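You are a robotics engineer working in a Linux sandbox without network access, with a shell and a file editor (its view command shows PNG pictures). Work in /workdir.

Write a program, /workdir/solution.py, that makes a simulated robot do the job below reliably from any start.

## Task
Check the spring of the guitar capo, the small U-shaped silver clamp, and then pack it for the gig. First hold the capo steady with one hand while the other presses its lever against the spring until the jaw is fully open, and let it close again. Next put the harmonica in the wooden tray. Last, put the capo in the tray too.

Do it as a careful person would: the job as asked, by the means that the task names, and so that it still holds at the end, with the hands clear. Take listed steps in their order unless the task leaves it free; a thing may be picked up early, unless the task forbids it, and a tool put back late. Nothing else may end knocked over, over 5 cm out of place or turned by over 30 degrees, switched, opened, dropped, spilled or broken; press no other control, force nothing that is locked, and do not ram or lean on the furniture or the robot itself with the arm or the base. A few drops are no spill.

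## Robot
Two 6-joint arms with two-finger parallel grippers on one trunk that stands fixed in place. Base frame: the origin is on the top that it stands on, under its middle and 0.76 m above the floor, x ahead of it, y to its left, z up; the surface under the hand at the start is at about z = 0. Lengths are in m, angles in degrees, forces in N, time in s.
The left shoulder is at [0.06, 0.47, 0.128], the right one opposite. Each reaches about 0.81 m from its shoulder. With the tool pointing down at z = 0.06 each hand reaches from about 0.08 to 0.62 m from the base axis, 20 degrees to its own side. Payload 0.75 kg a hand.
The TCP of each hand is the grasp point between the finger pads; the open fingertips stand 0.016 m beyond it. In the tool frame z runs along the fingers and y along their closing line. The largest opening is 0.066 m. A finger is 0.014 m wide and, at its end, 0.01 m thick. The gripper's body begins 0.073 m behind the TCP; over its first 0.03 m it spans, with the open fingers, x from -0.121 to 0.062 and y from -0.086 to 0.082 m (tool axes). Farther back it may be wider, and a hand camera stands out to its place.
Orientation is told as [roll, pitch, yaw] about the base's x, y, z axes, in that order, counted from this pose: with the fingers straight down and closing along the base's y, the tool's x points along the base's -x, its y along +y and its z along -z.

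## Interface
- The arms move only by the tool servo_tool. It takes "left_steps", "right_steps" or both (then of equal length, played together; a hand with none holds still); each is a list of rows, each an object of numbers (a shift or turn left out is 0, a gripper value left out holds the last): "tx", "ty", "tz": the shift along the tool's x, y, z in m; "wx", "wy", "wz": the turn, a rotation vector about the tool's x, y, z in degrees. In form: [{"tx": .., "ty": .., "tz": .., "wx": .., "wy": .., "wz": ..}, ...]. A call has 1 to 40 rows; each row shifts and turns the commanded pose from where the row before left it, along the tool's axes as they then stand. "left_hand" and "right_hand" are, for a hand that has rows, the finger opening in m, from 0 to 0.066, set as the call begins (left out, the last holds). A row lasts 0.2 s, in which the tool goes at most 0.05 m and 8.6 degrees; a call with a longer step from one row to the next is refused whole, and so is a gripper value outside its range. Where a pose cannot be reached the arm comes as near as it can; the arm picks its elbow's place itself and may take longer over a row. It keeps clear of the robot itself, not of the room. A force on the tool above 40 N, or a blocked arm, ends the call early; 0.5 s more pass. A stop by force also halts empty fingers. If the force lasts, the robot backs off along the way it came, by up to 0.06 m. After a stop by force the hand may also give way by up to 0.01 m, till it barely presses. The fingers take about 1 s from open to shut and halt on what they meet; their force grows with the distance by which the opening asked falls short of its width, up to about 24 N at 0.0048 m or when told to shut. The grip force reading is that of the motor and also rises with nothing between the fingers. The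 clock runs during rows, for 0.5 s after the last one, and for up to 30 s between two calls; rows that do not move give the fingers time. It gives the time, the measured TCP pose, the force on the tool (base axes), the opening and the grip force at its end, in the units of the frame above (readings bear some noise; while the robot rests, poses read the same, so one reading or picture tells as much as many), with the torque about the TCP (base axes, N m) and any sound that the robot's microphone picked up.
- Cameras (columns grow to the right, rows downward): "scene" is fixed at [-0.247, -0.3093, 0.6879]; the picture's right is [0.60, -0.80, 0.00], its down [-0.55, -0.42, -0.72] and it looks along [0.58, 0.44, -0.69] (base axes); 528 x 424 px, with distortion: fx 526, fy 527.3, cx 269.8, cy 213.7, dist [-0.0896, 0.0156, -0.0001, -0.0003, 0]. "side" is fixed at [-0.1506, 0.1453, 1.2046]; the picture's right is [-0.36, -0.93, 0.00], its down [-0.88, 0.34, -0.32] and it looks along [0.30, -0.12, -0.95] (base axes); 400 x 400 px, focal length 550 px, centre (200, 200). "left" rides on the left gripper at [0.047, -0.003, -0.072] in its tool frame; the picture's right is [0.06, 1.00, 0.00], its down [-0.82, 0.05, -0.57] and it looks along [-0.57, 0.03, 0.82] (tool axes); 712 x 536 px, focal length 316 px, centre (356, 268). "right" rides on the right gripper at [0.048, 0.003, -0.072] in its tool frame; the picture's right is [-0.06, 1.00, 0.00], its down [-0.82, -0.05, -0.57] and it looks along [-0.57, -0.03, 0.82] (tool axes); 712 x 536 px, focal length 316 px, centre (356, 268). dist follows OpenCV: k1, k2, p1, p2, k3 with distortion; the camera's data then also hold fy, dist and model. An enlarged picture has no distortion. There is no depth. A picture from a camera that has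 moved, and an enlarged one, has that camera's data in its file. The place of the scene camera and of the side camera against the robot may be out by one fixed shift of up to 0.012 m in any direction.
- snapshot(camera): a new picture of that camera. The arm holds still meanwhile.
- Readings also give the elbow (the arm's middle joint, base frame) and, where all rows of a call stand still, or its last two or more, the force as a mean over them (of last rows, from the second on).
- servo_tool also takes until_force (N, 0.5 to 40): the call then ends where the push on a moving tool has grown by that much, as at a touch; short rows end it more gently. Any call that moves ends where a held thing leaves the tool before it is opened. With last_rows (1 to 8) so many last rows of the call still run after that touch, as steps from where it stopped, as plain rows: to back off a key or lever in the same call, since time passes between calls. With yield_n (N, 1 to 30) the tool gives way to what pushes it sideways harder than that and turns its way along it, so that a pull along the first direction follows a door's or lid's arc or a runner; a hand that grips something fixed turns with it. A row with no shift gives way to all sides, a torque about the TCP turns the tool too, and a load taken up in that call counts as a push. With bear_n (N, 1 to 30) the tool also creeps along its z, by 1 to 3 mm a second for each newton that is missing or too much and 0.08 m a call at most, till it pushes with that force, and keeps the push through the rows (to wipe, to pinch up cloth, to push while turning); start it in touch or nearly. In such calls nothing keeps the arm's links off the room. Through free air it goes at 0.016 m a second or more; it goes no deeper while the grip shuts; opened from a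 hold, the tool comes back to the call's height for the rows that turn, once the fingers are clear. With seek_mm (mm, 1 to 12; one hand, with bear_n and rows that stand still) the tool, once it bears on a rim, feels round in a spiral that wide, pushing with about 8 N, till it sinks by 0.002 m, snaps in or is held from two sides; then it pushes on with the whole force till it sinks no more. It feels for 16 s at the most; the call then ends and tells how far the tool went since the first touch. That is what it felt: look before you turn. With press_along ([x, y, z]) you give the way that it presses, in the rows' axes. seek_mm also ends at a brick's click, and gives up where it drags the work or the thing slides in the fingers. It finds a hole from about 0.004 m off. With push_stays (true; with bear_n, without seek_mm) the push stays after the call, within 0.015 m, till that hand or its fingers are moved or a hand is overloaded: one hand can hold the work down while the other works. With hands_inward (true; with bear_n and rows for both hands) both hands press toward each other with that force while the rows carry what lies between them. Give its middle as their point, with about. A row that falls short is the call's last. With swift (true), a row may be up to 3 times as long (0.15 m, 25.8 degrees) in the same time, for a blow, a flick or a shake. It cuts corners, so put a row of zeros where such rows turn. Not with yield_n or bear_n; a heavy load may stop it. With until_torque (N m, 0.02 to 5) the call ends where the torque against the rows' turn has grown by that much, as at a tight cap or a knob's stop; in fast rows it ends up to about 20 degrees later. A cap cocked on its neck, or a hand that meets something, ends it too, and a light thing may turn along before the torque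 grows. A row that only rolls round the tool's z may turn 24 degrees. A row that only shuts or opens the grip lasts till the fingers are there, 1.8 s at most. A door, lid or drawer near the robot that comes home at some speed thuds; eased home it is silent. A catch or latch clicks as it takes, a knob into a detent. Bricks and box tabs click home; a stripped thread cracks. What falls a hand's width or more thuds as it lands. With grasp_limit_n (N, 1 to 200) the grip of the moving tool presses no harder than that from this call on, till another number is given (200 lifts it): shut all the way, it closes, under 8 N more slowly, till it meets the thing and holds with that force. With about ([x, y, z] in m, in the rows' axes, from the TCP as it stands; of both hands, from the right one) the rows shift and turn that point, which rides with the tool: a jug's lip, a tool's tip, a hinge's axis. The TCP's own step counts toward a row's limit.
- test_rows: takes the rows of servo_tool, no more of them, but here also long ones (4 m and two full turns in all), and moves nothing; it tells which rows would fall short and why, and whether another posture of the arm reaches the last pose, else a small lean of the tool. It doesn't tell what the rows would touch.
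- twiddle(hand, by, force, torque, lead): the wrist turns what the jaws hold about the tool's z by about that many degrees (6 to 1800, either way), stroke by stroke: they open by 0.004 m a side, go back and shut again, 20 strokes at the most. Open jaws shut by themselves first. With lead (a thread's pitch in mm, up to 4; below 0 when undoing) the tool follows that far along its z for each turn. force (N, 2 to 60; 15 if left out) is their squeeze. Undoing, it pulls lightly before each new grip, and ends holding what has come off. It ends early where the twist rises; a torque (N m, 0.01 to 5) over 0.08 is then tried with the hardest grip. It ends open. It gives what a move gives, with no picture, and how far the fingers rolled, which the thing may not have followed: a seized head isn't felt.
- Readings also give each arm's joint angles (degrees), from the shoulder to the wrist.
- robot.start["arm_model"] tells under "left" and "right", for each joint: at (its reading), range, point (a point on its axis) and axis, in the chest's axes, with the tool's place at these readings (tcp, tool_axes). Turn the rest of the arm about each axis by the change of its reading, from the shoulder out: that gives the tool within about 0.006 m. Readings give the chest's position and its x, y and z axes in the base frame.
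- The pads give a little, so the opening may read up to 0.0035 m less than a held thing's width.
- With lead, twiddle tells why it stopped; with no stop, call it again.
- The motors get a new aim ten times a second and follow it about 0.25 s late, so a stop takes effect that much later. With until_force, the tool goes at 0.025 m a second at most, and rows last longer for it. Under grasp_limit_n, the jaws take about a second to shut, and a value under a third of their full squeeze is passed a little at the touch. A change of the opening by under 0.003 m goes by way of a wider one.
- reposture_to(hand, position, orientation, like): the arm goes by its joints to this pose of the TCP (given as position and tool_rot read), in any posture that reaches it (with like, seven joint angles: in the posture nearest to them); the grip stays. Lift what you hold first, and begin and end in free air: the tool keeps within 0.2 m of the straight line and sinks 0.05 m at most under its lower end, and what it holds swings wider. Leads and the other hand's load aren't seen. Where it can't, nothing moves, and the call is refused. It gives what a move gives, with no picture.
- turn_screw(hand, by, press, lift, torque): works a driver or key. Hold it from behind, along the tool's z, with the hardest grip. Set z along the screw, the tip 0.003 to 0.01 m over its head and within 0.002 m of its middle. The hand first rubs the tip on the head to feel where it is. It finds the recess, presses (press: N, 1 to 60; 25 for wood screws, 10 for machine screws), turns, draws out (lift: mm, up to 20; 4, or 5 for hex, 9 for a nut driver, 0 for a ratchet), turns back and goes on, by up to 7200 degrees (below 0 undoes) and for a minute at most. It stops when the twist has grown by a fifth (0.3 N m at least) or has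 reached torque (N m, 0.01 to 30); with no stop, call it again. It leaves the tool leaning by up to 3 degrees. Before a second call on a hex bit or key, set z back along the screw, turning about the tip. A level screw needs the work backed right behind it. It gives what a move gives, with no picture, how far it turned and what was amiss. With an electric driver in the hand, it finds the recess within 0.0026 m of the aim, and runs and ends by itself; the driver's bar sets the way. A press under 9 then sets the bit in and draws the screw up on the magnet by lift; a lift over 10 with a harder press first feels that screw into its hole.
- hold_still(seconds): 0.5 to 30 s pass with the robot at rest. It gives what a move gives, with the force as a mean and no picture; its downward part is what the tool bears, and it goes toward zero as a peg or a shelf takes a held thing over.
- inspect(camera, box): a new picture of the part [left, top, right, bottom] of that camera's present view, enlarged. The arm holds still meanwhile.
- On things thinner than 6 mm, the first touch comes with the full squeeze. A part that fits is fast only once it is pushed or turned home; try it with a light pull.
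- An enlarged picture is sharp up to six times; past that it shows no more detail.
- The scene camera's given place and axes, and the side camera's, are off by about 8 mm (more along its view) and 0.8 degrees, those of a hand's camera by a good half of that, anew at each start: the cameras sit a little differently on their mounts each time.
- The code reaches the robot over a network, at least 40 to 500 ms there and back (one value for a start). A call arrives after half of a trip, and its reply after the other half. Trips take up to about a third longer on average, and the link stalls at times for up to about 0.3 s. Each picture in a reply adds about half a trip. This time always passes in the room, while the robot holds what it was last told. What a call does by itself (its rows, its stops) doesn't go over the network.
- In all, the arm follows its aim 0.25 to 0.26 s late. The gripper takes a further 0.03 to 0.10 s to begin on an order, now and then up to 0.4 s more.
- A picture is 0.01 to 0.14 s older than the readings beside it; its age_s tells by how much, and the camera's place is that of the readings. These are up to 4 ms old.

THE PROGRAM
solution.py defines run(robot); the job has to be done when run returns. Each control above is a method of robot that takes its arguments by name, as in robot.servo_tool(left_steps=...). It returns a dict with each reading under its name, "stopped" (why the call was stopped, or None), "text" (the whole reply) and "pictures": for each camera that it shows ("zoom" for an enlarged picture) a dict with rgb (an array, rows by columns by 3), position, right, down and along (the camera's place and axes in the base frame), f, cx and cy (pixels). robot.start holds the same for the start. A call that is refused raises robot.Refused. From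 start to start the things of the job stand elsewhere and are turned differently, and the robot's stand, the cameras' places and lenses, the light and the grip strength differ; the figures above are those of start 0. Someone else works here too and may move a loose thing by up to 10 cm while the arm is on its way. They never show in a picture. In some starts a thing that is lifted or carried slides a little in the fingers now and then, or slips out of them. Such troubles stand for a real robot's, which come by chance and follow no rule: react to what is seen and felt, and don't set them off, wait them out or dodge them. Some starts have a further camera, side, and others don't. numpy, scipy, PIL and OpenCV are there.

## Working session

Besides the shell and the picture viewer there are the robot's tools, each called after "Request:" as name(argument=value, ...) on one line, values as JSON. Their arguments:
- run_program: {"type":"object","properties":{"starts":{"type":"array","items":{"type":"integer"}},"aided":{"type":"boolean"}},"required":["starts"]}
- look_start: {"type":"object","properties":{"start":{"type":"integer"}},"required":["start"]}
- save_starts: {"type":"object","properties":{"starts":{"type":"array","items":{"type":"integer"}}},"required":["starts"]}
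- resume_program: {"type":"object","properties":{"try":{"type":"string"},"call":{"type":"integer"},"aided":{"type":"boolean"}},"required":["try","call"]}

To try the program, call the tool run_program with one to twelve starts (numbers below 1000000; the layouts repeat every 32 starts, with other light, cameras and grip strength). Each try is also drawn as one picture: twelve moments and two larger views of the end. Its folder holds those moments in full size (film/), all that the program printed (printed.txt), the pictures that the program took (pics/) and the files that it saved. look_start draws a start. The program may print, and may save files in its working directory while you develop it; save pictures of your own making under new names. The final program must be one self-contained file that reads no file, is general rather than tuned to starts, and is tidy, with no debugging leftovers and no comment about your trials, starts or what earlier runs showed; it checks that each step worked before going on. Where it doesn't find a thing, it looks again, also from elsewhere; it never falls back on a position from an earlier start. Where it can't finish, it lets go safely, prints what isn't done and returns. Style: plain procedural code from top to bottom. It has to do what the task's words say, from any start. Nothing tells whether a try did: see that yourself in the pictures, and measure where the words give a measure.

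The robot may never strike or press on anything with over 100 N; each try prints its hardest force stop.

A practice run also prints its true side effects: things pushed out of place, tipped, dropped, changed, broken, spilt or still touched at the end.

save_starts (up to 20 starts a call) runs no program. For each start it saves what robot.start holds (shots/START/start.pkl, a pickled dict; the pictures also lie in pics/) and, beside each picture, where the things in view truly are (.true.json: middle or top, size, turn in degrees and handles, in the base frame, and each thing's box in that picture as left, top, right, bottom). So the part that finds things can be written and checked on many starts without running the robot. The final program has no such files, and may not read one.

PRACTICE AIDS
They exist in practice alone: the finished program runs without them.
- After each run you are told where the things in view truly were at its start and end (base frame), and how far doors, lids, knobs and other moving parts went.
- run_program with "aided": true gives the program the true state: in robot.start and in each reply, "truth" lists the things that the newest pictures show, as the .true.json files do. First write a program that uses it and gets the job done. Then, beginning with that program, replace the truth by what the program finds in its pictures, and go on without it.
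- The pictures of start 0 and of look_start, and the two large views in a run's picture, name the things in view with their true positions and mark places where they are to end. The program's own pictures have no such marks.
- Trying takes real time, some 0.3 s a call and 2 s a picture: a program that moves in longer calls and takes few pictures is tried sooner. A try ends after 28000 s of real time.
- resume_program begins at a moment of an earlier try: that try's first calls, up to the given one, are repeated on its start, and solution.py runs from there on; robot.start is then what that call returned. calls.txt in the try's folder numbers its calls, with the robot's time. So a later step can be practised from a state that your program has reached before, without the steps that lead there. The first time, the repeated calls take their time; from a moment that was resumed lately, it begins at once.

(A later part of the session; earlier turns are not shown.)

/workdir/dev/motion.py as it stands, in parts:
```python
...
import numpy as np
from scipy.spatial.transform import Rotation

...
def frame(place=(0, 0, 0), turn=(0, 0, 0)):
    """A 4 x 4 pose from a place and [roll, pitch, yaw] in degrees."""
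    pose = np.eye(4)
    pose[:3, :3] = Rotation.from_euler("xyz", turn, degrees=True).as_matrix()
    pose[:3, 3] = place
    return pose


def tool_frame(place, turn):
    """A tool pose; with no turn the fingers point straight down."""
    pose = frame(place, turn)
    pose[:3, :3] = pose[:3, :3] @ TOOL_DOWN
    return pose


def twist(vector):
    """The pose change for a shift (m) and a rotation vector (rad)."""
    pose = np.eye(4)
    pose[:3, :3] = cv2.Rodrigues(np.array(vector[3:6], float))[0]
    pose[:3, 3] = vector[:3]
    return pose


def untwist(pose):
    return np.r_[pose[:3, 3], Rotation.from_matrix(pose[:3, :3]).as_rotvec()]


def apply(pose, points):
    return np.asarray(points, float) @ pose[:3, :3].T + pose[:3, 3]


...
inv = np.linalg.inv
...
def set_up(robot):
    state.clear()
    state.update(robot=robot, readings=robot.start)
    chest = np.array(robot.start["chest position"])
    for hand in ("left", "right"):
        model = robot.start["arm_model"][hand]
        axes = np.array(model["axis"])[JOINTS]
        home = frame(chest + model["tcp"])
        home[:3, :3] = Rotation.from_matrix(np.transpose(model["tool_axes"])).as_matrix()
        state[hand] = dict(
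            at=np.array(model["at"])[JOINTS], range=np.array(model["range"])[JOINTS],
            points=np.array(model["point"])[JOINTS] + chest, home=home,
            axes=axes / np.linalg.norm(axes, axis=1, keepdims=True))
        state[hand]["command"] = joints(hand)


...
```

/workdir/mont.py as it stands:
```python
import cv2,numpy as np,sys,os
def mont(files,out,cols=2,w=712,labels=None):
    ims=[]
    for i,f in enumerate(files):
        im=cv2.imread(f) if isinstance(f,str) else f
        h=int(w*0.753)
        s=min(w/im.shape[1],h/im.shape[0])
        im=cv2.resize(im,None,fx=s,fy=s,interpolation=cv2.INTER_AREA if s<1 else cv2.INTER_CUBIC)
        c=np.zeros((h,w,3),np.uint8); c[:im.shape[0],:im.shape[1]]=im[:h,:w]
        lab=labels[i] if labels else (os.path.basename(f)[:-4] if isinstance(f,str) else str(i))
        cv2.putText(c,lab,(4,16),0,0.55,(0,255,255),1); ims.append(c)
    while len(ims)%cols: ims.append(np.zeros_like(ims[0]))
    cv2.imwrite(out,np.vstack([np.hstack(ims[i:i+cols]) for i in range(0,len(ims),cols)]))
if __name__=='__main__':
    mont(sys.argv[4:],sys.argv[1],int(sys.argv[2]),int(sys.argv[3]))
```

```bash
cd /workdir
python3 - <<'E'
import pickle,cv2
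from mont import mont
ims=[];lab=[]
for s in (7,24,14):
    L=pickle.load(open(f'runs/006_start{s}/log.pkl','rb'))
    for l in L:
        if l['tag'] in('shut',) : continue
        ims.append(l['pic']['rgb'][...,::-1].copy());lab.append(f"{s} {l['tag']}")
    print(s,[(l['tag'],[x['centre'] for x in l['truth'] if x['name']=='guitar capo']) for l in L][:6])
mont(ims,'pics/a.jpg',5,400,lab)
E
```

```text
7 [('survey', [[0.374, -0.029, 0.006]]), ('survey', [[0.374, -0.029, 0.006]]), ('capo high', [[0.374, -0.029, 0.006]]), ('capo low', [[0.401, 0.036, 0.006]]), ('capo narrow', [[0.401, 0.036, 0.006]]), ('shut', [[0.401, 0.036, 0.006]])]
24 [('survey', [[0.385, -0.229, 0.006]]), ('survey', [[0.385, -0.229, 0.006]]), ('capo high', [[0.385, -0.229, 0.006]]), ('capo low', [[0.439, -0.241, 0.006]]), ('capo narrow', [[0.439, -0.241, 0.006]]), ('shut', [[0.439, -0.241, 0.006]])]
14 [('survey', [[0.284, -0.05, 0.006]]), ('survey', [[0.284, -0.05, 0.006]]), ('capo high', [[0.284, -0.05, 0.006]]), ('capo low', [[0.284, -0.05, 0.006]]), ('capo narrow', [[0.284, -0.05, 0.006]]), ('shut', [[0.284, -0.05, 0.006]])]
```

View /workdir/pics/a.jpg

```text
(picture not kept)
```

```bash
cd /workdir; cat > dev/vision.py <<'E'

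# ---------------------------------------------------------------- pictures

GREY = np.array([1.0, -0.7, -0.3])  # on log RGB: low on metal, rubber and plastic, high on the table


def view_of(picture, correction=np.eye(4)):
    """A picture as log colours, with its camera's pose and a mask of the pixels to trust."""
    camera = frame(picture["position"])
    camera[:3, :3] = Rotation.from_matrix(np.c_[picture["right"], picture["down"], picture["along"]]).as_matrix()
    colours = np.log(cv2.GaussianBlur(picture["rgb"].astype(np.float32), (0, 0), 0.7) + 6)
    return dict(camera=camera @ correction, f=picture["f"], centre=np.array([picture["cx"], picture["cy"]]) - 0.5,
                colours=colours, clear=np.ones(colours.shape[:2], np.float32))


def project(view, points):
    local = apply(inv(view["camera"]), points)
    return view["centre"] + view["f"] * local[..., :2] / np.maximum(local[..., 2:], 0.004)


def sample(image, pixels):
    flat = np.clip(pixels, -1e4, 1e4).reshape(len(pixels), -1, 2).astype(np.float32)
    values = cv2.remap(image, flat, None, cv2.INTER_LINEAR)
    return values.reshape(pixels.shape[:-1] + image.shape[2:])


def split(begin, end, outward, weight, length):
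    """Cut an edge into pieces: rows of middle, half extent, outward direction and weights."""
    count = max(1, int(round(np.linalg.norm(end - begin) / length)))
    return [np.r_[begin + (end - begin) * (i + 0.5) / count, (end - begin) / count / 2, outward, weight]
            for i in range(count)]


def evidence(view, pose, pieces, tint, blur, reach):
    """How much each piece of edge looks like one, at offsets (pixels) across its predicted place."""
    middle = project(view, apply(pose, pieces[:, :3]))
    half = project(view, apply(pose, pieces[:, :3] + pieces[:, 3:6])) - middle
    across = half[:, ::-1] * [1, -1] / (np.linalg.norm(half, axis=1, keepdims=True) + 1e-9)
    outward = project(view, apply(pose, pieces[:, :3] + 0.001 * pieces[:, 6:9])) - middle
    across *= np.where(np.sum(across * outward, axis=1, keepdims=True) < 0, -1, 1)
    offsets = np.arange(-reach, reach + 0.25, 0.5)
    pixels = (middle[:, None, None] + offsets[:, None, None] * across[:, None, None]
              + np.linspace(-0.85, 0.85, 7)[:, None] * half[:, None, None])
    profile = sample(view["colours"], pixels).mean(axis=2)
    clear = minimum_filter1d(sample(view["clear"], pixels).min(axis=2), int(4 * blur) + 3, axis=1) > 0.99
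    step = gaussian_filter1d(profile, 2 * blur, axis=1, order=1, mode="nearest") * 2 * np.hypot(blur, 1) * 2.5
    colour, light = step @ tint / 0.06, step.mean(axis=2) / 0.25
    strength = pieces[:, 9:10] * np.log1p(np.maximum(colour, 0) ** 2) + pieces[:, 10:11] * np.log1p(light ** 2)
    return strength, clear, middle, across


def fit(view, edges, pose, spread, tint, blurs, bend=0.0):
    """Fit a model's edges to a picture, from coarse to fine.

    edges(eye, bend) lists the pieces seen from a point. spread is how far the model may be from the
    given pose (shift, rotation, own joint), and blurs the scales (m) to work at. Gives the pose, the
    joint's angle, the share of visible edges that match, and the share of edges that are visible."""
    random = np.random.default_rng(0)
    spread, change = np.array(spread, float), np.zeros(7)
    for stage, blur in enumerate(blurs):
        here, angle = pose @ twist(change), bend + change[6]
        eye = apply(inv(here), view["camera"][:3, 3])
        pieces = edges(eye, angle)
        blur = max(0.6, blur * view["f"] / np.linalg.norm(eye - pieces[:, :3].mean(axis=0)))
        reach = int(6 * blur + 4)
        strength, clear, middle, across = evidence(view, here, pieces, tint, blur, reach)
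        if not clear[:, 2 * reach].any():
            return here, angle, 0.0, 0.0
        table = np.where(clear, strength, 0.6 * strength[:, 2 * reach][clear[:, 2 * reach]].mean())
        table[~clear[:, 2 * reach]] = 0
        table[:, [0, -1]] = 0
        points = [apply(pose @ twist(change + 1e-4 * np.eye(7)[k]), pieces[:, :3]) for k in range(6)]
        points.append(apply(here, pieces[:, :3] + 1e-4 * pieces[:, 11:14] if pieces.shape[1] > 11 else pieces[:, :3]))
        slope = np.sum((project(view, np.array(points)) - middle) * across, axis=2) / 1e-4
        seen = slope[:, clear[:, 2 * reach]]
        scatter = inv(seen @ seen.T / seen.shape[1] / (1.2 * blur) ** 2 + np.diag(spread ** -2))
        mean = np.zeros(7)
        for _ in range(7):
            trials = mean + random.standard_normal((1000, 7)) @ np.linalg.cholesky(scatter).T
            index = np.clip(np.rint(2 * (trials @ slope + reach)).astype(int), 0, 4 * reach)
            scores = table[np.arange(len(table)), index].sum(axis=1) - (((change + trials) / spread) ** 2).sum(axis=1)
            best = trials[np.argsort(-scores)[:60]]
            scatter = 0.75 * (best - mean).T @ (best - mean) / len(best) + 0.25 * scatter
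            mean = best.mean(axis=0)
        change += mean
    here, angle = pose @ twist(change), bend + change[6]
    pieces = edges(apply(inv(here), view["camera"][:3, 3]), angle)
    strength, clear, _, _ = evidence(view, here, pieces, tint, blur, reach)
    weight, clear = pieces[:, 9:11].sum(axis=1), clear[:, 2 * reach]
    near = strength[:, 2 * reach - 2:2 * reach + 3].max(axis=1)
    match = np.minimum(near, weight) @ clear / max(weight @ clear, 1e-9)
    return here, angle, match, weight @ clear / weight.sum()
E
sed -i 's/^from scipy.spatial.transform import Rotation/from scipy.ndimage import gaussian_filter1d, minimum_filter1d\nfrom scipy.spatial.transform import Rotation/' dev/motion.py
cat > lib.py <<'E'
import pickle,glob,os,time
for _f in ('motion','vision','models'):
    if os.path.exists(f'/workdir/dev/{_f}.py'): exec(open(f'/workdir/dev/{_f}.py').read())
np.set_printoptions(precision=4,suppress=True,linewidth=200)
from mont import mont
def draw(rgb,view,pose,pieces,col=(0,255,0),k=1,im=None,gamma=0.7):
    if im is None: im=cv2.resize((255*(rgb[...,::-1]/255.)**gamma).astype(np.uint8),None,fx=k,fy=k,interpolation=cv2.INTER_CUBIC)
    a=(project(view,apply(pose,pieces[:,:3]-0.6*pieces[:,3:6]))+.5)*k-.5;b=(project(view,apply(pose,pieces[:,:3]+0.6*pieces[:,3:6]))+.5)*k-.5
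    for p,q in zip(a,b): cv2.line(im,tuple(np.int32(np.clip(p,-1e4,1e4)*16).tolist()),tuple(np.int32(np.clip(q,-1e4,1e4)*16).tolist()),col,1,cv2.LINE_AA,4)
    return im
def crop(im,c,r):
    im=cv2.copyMakeBorder(im,r,r,r,r,0);u=int(np.clip(c[0],0,im.shape[1]-2*r));v=int(np.clip(c[1],0,im.shape[0]-2*r));return im[v:v+2*r,u:u+2*r]
def tool_of(r,h): return tool_frame(r[h+'_position'],r[h+'_tool_rot'])
E
cat > t1.py <<'E'
from lib import *
st=pickle.load(open('shots/0/start.pkl','rb'))
def ray(view,T,uv,y):
    C=inv(T)@view['camera'];d=C[:3,:3]@np.r_[(np.array(uv)-view['centre'])/view['f'],1]
    return C[:3,3]+d*(y-C[1,3])/d[1]
for h,pts in(('right',[(254.5,224.5),(262,252),(180,533),(484,215),(477,242),(600,533)]),('left',[(245.5,191),(249,220),(112,522),(460,205),(453.5,232),(548,520)])):
    v=view_of(st['pictures'][h]);T=tool_of(st,h)
    for i,p in enumerate(pts): print(h,p,ray(v,T,p,0.033*(-1 if i<3 else 1))*1000)
E
python3 t1.py
```

```text
right (254.5, 224.5) [  0.8517 -33.      21.9872]
right (262, 252) [ -9.8977 -33.      22.0439]
right (180, 533) [-23.2354 -33.     -52.0889]
right (484, 215) [10.5908 33.      0.7432]
right (477, 242) [ 2.09   33.      1.9206]
right (600, 533) [ -9.1266  33.     -56.9109]
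left (245.5, 191) [ 10.8408 -33.      16.2052]
left (249, 220) [  1.8871 -33.      15.5866]
left (112, 522) [ -7.5142 -33.     -55.9235]
left (460, 205) [ 6.9043 33.     24.4351]
left (453.5, 232) [-2.6515 33.     23.7436]
left (548, 520) [-16.3759  33.     -51.933 ]
```

```bash
cd /workdir; cat > t1.py <<'E'
from lib import *
from scipy.optimize import minimize
def fedges(opening,P):
    w,sl,back,t0=P
    out=[]
    for s in(-1,1):
        y=s*opening/2
        A=np.array([w,y,0.016]);B=np.array([-w,y,0.016])
        out+=split(A,B,[0,-s,0.3],[0.3,1],0.005)
        out+=split(B,B+np.array([-sl,0,-1])*0.045,[-1,-s,0],[0.3,1],0.006)
        A2=A+[0,s*t0,0]
        out+=split(A2,A2+np.array([0.136,s*back,-1])*0.026,[1,0,1],[0.3,1],0.004)
    return np.array(out)
P=np.array([0.0048,0.136,0.45,0.0005])
D=[]
for s in range(32):
    st=pickle.load(open(f'shots/{s}/start.pkl','rb'))
    for h in('left','right'): D.append((s,h,view_of(st['pictures'][h]),tool_of(st,h),st[h+'_opening'],st['pictures'][h]['rgb']))
for it in range(3):
    R=[fit(v,lambda e,b:fedges(o,P),T,[.005]*3+[.006]*3+[1e-6],GREY,[.002,.001,.0005,.0002]) for s,h,v,T,o,_ in D]
    E=np.array([untwist(inv(d[3])@r[0]) for d,r in zip(D,R)]);m=np.array([r[2] for r in R])
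    print('mean',E.mean(0)*1000,'std',E.std(0)*1000,'match',np.sort(m)[:8],m.mean())
    def cost(x):
        c=0
        for d,r in zip(D[::2]+D[1::4],R[::2]+R[1::4]):
            c-=evidence(d[2],r[0],fedges(d[4],P+x*[.001,.02,.05,.001]),GREY,1.5,8)[0][:,16].mean()
        return c
    x=minimize(cost,np.zeros(4),method='Nelder-Mead',options=dict(initial_simplex=np.r_[np.zeros((1,4)),np.eye(4)],maxfev=120)).x
    P=P+x*[.001,.02,.05,.001];print(P)
o=np.argsort(m)[:6].tolist()+[0,1,14]
mont([draw(D[i][5],D[i][2],R[i][0],fedges(D[i][4],P))[130:440,150:562] for i in o],'pics/a.jpg',3,560,[f'{D[i][0]}{D[i][1]} {m[i]:.2f}' for i in o])
E
time python3 t1.py
```

```text
mean [ 2.7565 -0.2292  2.5058  1.2997  2.8263 -0.7954] std [3.178  2.9559 4.6076 3.2151 3.2083 2.227 ] match [0.3994 0.4004 0.6606 0.6653 0.6695 0.6893 0.6904 0.6973] 0.7808032622012413
[0.004  0.1658 0.5583 0.0015]
mean [ 2.9374 -0.4697  3.9848  0.6578 -1.2133 -0.4798] std [3.2812 3.1866 4.2338 2.9643 2.0466 3.7558] match [0.4225 0.4307 0.6237 0.6648 0.6735 0.6791 0.6871 0.7036] 0.8134774613740127
[0.0037 0.1763 0.615  0.0017]
mean [ 2.8786 -0.3087  4.139   0.4505 -1.2351 -0.5593] std [3.2598 3.1498 4.5443 2.7847 1.5696 3.9547] match [0.3724 0.4078 0.4227 0.6361 0.641  0.6599 0.6638 0.6794] 0.8474117750632072
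[0.0036 0.1783 0.6251 0.0017]
real	1m40.922s
user	1m37.418s
sys	0m1.401s
```

View /workdir/pics/a.jpg

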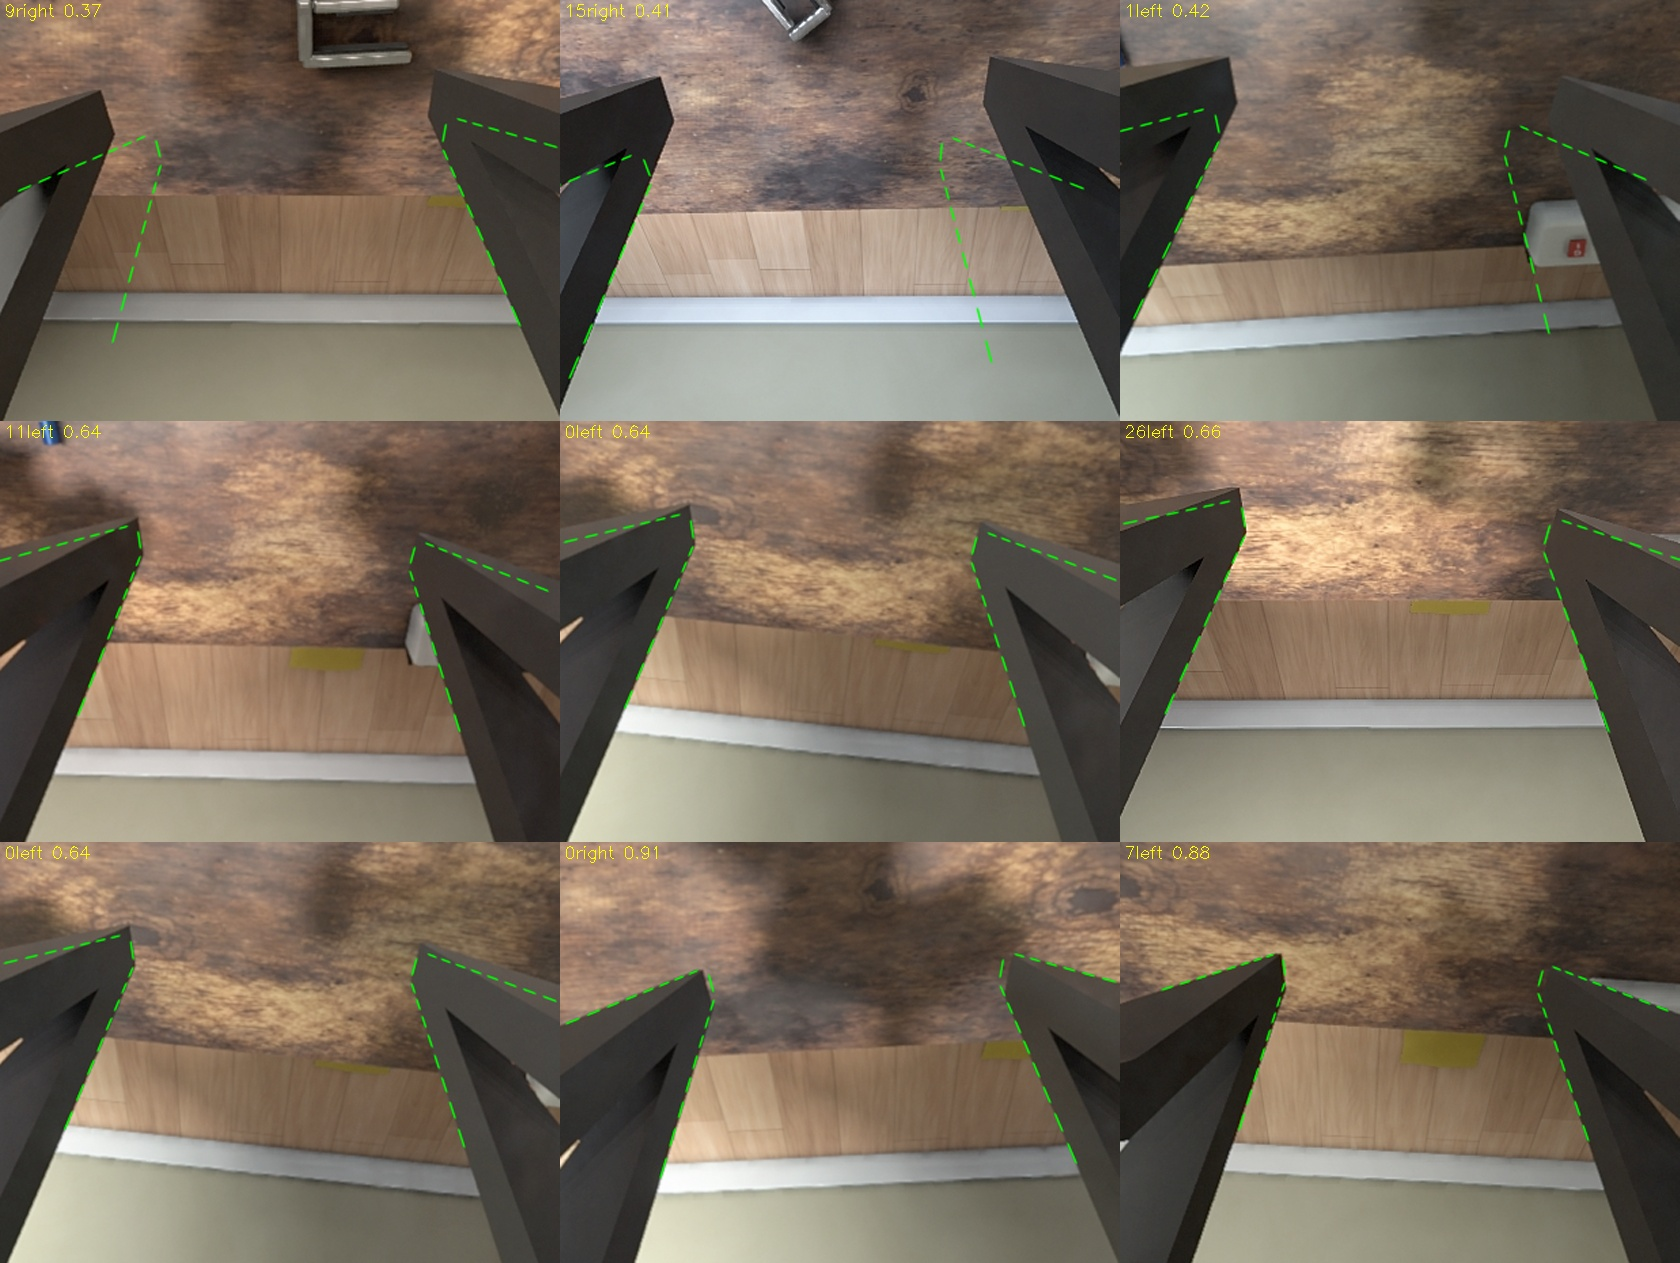

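```bash
cd /workdir; cat > t2.py <<'E'
from lib import *
def line_score(G,p,q,n=30):
    # p,q (N,2) -> mean signed gradient along the normal (to the left of p->q)
    t=np.linspace(0.1,0.95,n)[None,:,None]; P=p[:,None]+(q-p)[:,None]*t
    d=(q-p);nn=d[:,::-1]*[1,-1]/np.linalg.norm(d,axis=1,keepdims=True)
    g=sample(G,P)
    l=g[...,0]*nn[:,None,0]+g[...,1]*nn[:,None,1]; c=g[...,2]*nn[:,None,0]+g[...,3]*nn[:,None,1]
    return np.sqrt(np.hypot(l,3*c)).mean(1)
def corners(v,h):
    col=v['colours'];L=col.mean(2);C=(col@GREY).astype(np.float32)
    G=np.dstack([cv2.Sobel(x,cv2.CV_32F,*d)/8 for x in(L,C) for d in((1,0),(0,1))]);Gb=cv2.GaussianBlur(G,(0,0),1.5)
    T={'right':[[(195,250),(254.5,224.5),(262,252),(230,365)],[(544,233),(484,215),(477,242),(525,355)]],'left':[[(185,210),(245.5,191),(249,220),(200,330)],[(520,229),(460,205),(453.5,232),(490,345)]]}[h]
    out=[]
    for t in np.array(T,float):
        s=np.mgrid[-45:45:1.,-45:45:1.].reshape(2,-1).T
        sc=sum(w*line_score(Gb,t[i]+s,t[i+1]+s,12) for i,w in enumerate((1,.6,1)))
        t=t+s[sc.argmax()];lines=[]
        for i in range(3):
            d=t[i+1]-t[i];n=d[::-1]*[1,-1]/np.linalg.norm(d);r=(5,2.5,7)[i]
            o=np.mgrid[-r:r:.25,-r:r:.25].reshape(2,-1).T
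            k=line_score(G,t[i]+o[:,:1]*n,t[i+1]+o[:,1:]*n).argmax()
            lines.append((t[i]+o[k,0]*n,t[i+1]+o[k,1]*n))
        H=[np.cross(np.r_[a,1],np.r_[b,1]) for a,b in lines]
        X=lambda a,b:(lambda c:c[:2]/c[2])(np.cross(a,b))
        out.append([lines[0][0],X(H[0],H[1]),X(H[1],H[2]),lines[2][1]])
    return np.array(out)
D=[]
for s in range(32):
    st=pickle.load(open(f'shots/{s}/start.pkl','rb'))
    for h in('left','right'):
        v=view_of(st['pictures'][h]);c=corners(v,h);v['camera']=inv(tool_of(st,h))@v['camera'];del v['colours'],v['clear']
        D.append((s,h,v,st[h+'_opening'],c))
pickle.dump(D,open('corners.pkl','wb'))
E
python3 t2.py; cat > t3.py <<'E'
from lib import *
from scipy.optimize import least_squares
D=pickle.load(open('corners.pkl','rb'))
def res1(d,P,e,sr=.008):
    s,h,v,o,c=d;w,x0,z0,sl,back,sy,y0=P;r=[]
    for k,sg in enumerate((-1,1)):
        y=sg*(o/2+y0)
        A=np.array([x0+w,y,z0]);B=np.array([x0-w,y,z0])
        u=project(v,apply(twist(e),[A+np.array([sl,sg*back,-1])*.02,A,B,B+np.array([-sl,sg*sy,-1])*.04]))
        cr=lambda a,b,p:((b-a)[0]*(p-a)[1]-(b-a)[1]*(p-a)[0])/np.linalg.norm(b-a)
        r+=[*(u[1]-c[k,1]),*(u[2]-c[k,2]),cr(u[0],u[1],c[k,0]),cr(u[2],u[3],c[k,3])]
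    return np.r_[np.array(r)/.6,e[:3]/.005,e[3:]/sr]
def solve(P):
    R=[least_squares(lambda e:res1(d,P,e),np.zeros(6),loss='soft_l1',x_scale=.005) for d in D]
    return np.array([r.x for r in R]),np.array([r.cost for r in R])
P=np.array([.0048,0,.016,.136,.45,0,0])
N=len(D)
from scipy.sparse import lil_matrix
S=lil_matrix((18*N+1,7+6*N))
for i in range(N): S[18*i:18*i+18,:7]=1;S[18*i:18*i+18,7+6*i:13+6*i]=1
S[-1,6]=1
sc=np.r_[.001,.001,.001,.02,.05,.02,.001,np.full(6*N,.003)]
r=least_squares(lambda x:np.concatenate([res1(d,x[:7],x[7+6*i:13+6*i]) for i,d in enumerate(D)]+[[x[6]/.0003]]),np.r_[P,np.zeros(6*N)],jac_sparsity=S,loss='soft_l1',x_scale=sc,max_nfev=40)
P=r.x[:7];E=r.x[7:].reshape(-1,6);F=r.fun[:-1].reshape(N,18)
print('P',P);print('mean',E[::2].mean(0)*1e3,E[1::2].mean(0)*1e3,'std',E.std(0)*1e3,'max',np.abs(E).max(0)*1e3);print('res px',np.median(np.abs(F[:,:12]),0)*.6, np.sort(np.abs(F[:,:12]).max(1)*.6)[-12:])
E
time python3 t3.py
```

```text
P [ 0.005   0.0039  0.0161  0.1832  0.4792  0.0088 -0.0002]
mean [-0.2207 -0.3106  0.853  -7.7177  1.2466 -8.8913] [ 0.2537 -0.2382 -1.0038  5.0976  1.8797  0.3486] std [ 3.6325  2.7587  4.2738 10.7091  7.4656  9.8741] max [10.1269  6.4387  9.9091 25.4216 25.18   32.8156]
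res px [0.176  0.1774 0.1564 0.6746 1.5607 0.3304 0.2846 0.2416 0.2774 0.5746 0.4013 0.1932] [12.1854 12.3082 12.3641 12.4918 12.5408 12.6199 12.7083 12.7588 12.8586 13.0456 13.0474 13.3787]
real	0m16.808s
user	0m16.540s
sys	0m0.118s
```

```bash
cd /workdir; ls; ls dev runs; cat dev/motion.py
```

```text
corners.pkl
dev
lib.py
mont.py
pics
runs
shots
solution.py
start0
summ.py
t1.py
t2.py
t3.py
tru.py
dev:
base.py
dbg.py
kin.py
motion.py
p1.py
p2.py
p3.py
p4.py
vision.py

runs:
003_start0
004_start4
005_start1
005_start2
005_start3
006_start11
006_start14
006_start23
006_start24
006_start7
import cv2
import numpy as np
from scipy.ndimage import gaussian_filter1d, minimum_filter1d
from scipy.spatial.transform import Rotation

# ---------------------------------------------------------------- frames

TOOL_DOWN = np.diag([-1.0, 1.0, -1.0])


def frame(place=(0, 0, 0), turn=(0, 0, 0)):
    """A 4 x 4 pose from a place and [roll, pitch, yaw] in degrees."""
    pose = np.eye(4)
    pose[:3, :3] = Rotation.from_euler("xyz", turn, degrees=True).as_matrix()
    pose[:3, 3] = place
    return pose


def tool_frame(place, turn):
    """A tool pose; with no turn the fingers point straight down."""
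    pose = frame(place, turn)
    pose[:3, :3] = pose[:3, :3] @ TOOL_DOWN
    return pose


def twist(vector):
    """The pose change for a shift (m) and a rotation vector (rad)."""
    pose = np.eye(4)
    pose[:3, :3] = cv2.Rodrigues(np.array(vector[3:6], float))[0]
    pose[:3, 3] = vector[:3]
    return pose


def untwist(pose):
    return np.r_[pose[:3, 3], Rotation.from_matrix(pose[:3, :3]).as_rotvec()]


def apply(pose, points):
    return np.asarray(points, float) @ pose[:3, :3].T + pose[:3, 3]


def shifted(pose, shift):
    return frame(shift) @ pose


def heading(pose):
    return np.degrees(np.arctan2(pose[1, 0], pose[0, 0]))


inv = np.linalg.inv

# ---------------------------------------------------------------- arms

JOINTS = [0, 1, 3, 4, 5, 6]
# How far (degrees) a joint's command must lead it to overcome friction, either way.
LEAD_UP = np.array([0.12, 0.65, 0.30, 0.08, 0.08, 0.08])
LEAD_DOWN = np.array([-0.14, -1.35, -0.30, -0.08, -0.18, -0.08])

state = {}


def set_up(robot):
    state.clear()
    state.update(robot=robot, readings=robot.start)
    chest = np.array(robot.start["chest position"])
    for hand in ("left", "right"):
        model = robot.start["arm_model"][hand]
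        axes = np.array(model["axis"])[JOINTS]
        home = frame(chest + model["tcp"])
        home[:3, :3] = Rotation.from_matrix(np.transpose(model["tool_axes"])).as_matrix()
        state[hand] = dict(
            at=np.array(model["at"])[JOINTS], range=np.array(model["range"])[JOINTS],
            points=np.array(model["point"])[JOINTS] + chest, home=home,
            axes=axes / np.linalg.norm(axes, axis=1, keepdims=True))
        state[hand]["command"] = joints(hand)


def reading(hand, name):
    return state["readings"][hand + "_" + name]


def tool(hand):
    return tool_frame(reading(hand, "position"), reading(hand, "tool_rot"))


def forward(hand, angles):
    """The tool pose and the Jacobian at these joint angles."""
    arm, pose, axes, points = state[hand], np.eye(4), [], []
    for axis, point, turn in zip(arm["axes"], arm["points"], np.radians(angles - arm["at"])):
        axes.append(pose[:3, :3] @ axis)
        points.append(apply(pose, point))
        link = twist(np.r_[0, 0, 0, axis * turn])
        link[:3, 3] = point - link[:3, :3] @ point
        pose = pose @ link
    pose = pose @ arm["home"]
    return pose, np.c_[np.cross(axes, pose[:3, 3] - np.array(points)), axes].T


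def inverse(hand, goal, angles):
    """The joint angles near the given ones that bring the tool nearest to the goal."""
    angles = np.array(angles, float)
    for _ in range(40):
        pose, jacobian = forward(hand, angles)
        error = np.r_[goal[:3, 3] - pose[:3, 3], untwist(goal @ inv(pose))[3:]]
        if np.abs(error).max() < 3e-5:
            break
        step = np.degrees(np.linalg.solve(jacobian.T @ jacobian + 1e-5 * np.eye(6), jacobian.T @ error))
        angles += step * min(1.0, 15 / np.abs(step).max())
    return angles


def joints(hand):
    return inverse(hand, tool(hand), np.array(reading(hand, "joint angles"))[JOINTS])


def posture(hand, goal):
    """The joint angles for a goal, with the wrist's roll taken within its own range."""
    seeds = [np.r_[joints(hand)[:5], roll] for roll in range(-165, 180, 30)]
    seed = max(seeds, key=lambda angles: np.sum(forward(hand, angles)[0][:3, :3] * goal[:3, :3]))
    angles = inverse(hand, goal, seed)
    angles[5] = (angles[5] + 180) % 360 - 180
    return angles


def reachable(hand, goal, margin=4):
    angles, limits = posture(hand, goal), state[hand]["range"]
    miss = np.linalg.norm(forward(hand, angles)[0][:3, 3] - goal[:3, 3])
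    return miss < 0.001 and np.all((angles > limits[:, 0] + margin) & (angles < limits[:, 1] - margin))


def send(hand, commands, opening=None):
    """Play joint commands as tool rows; False if the robot stopped on the way."""
    arm = state[hand]
    poses = [forward(hand, angles)[0] for angles in [arm["command"]] + commands]
    rows = []
    for before, after in zip(poses, poses[1:]):
        step = untwist(inv(before) @ after)
        step[3:] = np.degrees(step[3:])
        parts = int(max(np.linalg.norm(step[:3]) / 0.045, np.linalg.norm(step[3:]) / 8)) + 1
        rows += [dict(zip(("tx", "ty", "tz", "wx", "wy", "wz"), (step / parts).tolist()))] * parts
    for first in range(0, len(rows), 40):
        order = {hand + "_steps": rows[first:first + 40]}
        if opening is not None:
            order[hand + "_hand"] = float(opening)
        state["readings"] = state["robot"].servo_tool(**order)
        if state["readings"]["stopped"]:
            print("stopped:", state["readings"]["stopped"])
            arm["command"] = joints(hand)
            return False
    arm["command"] = commands[-1]
    return True


def move(hand, goal, stride=0.025, opening=None, free=True):
    """Move the TCP in a straight line, each joint's command leading it by its friction."""
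    arm, begin = state[hand], tool(hand)
    first, last = joints(hand), posture(hand, goal)
    span = max(np.linalg.norm(goal[:3, 3] - begin[:3, 3]) / stride, np.abs(last - first).max() / 6,
               np.degrees(np.linalg.norm(untwist(inv(begin) @ goal)[3:])) / 6)
    count = int(1.3 * span) + 2
    angles, lead, commands = first, arm["command"] - first, []
    low, high = np.minimum(lead, LEAD_DOWN), np.maximum(lead, LEAD_UP)
    for part in np.arange(1, count + 1) / count:
        part = part - 0.3 * np.sin(2 * np.pi * part) / (2 * np.pi)
        pose = forward(hand, first + part * (last - first))[0]
        pose[:3, 3] = begin[:3, 3] + part * (goal[:3, 3] - begin[:3, 3])
        ahead = inverse(hand, pose, angles)
        lead = np.clip(lead + 15 * (ahead - angles), low, high)
        angles = ahead
        commands.append(angles + lead)
    arrived = send(hand, commands + commands[-1:] * 2, opening)
    if arrived and free:
        now = joints(hand)
        lead = np.where(np.abs(now - first) > 0.5, lead, arm["command"] - now)
        arm["command"] = now + np.clip(lead, LEAD_DOWN, LEAD_UP)
    return arrived


def miss(hand, goal):
    return np.linalg.norm(tool(hand)[:3, 3] - goal[:3, 3])


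def settle(hand, goal, within=0.001, stride=0.025, opening=None):
    """Move to a goal in free air, and correct until the readings show the tool there."""
    for _ in range(5):
        if not move(hand, goal, stride, opening):
            return False
        if miss(hand, goal) < within:
            break
    return True


def set_fingers(hand, opening):
    send(hand, [state[hand]["command"]] * 7, opening)
    return reading(hand, "opening")
```

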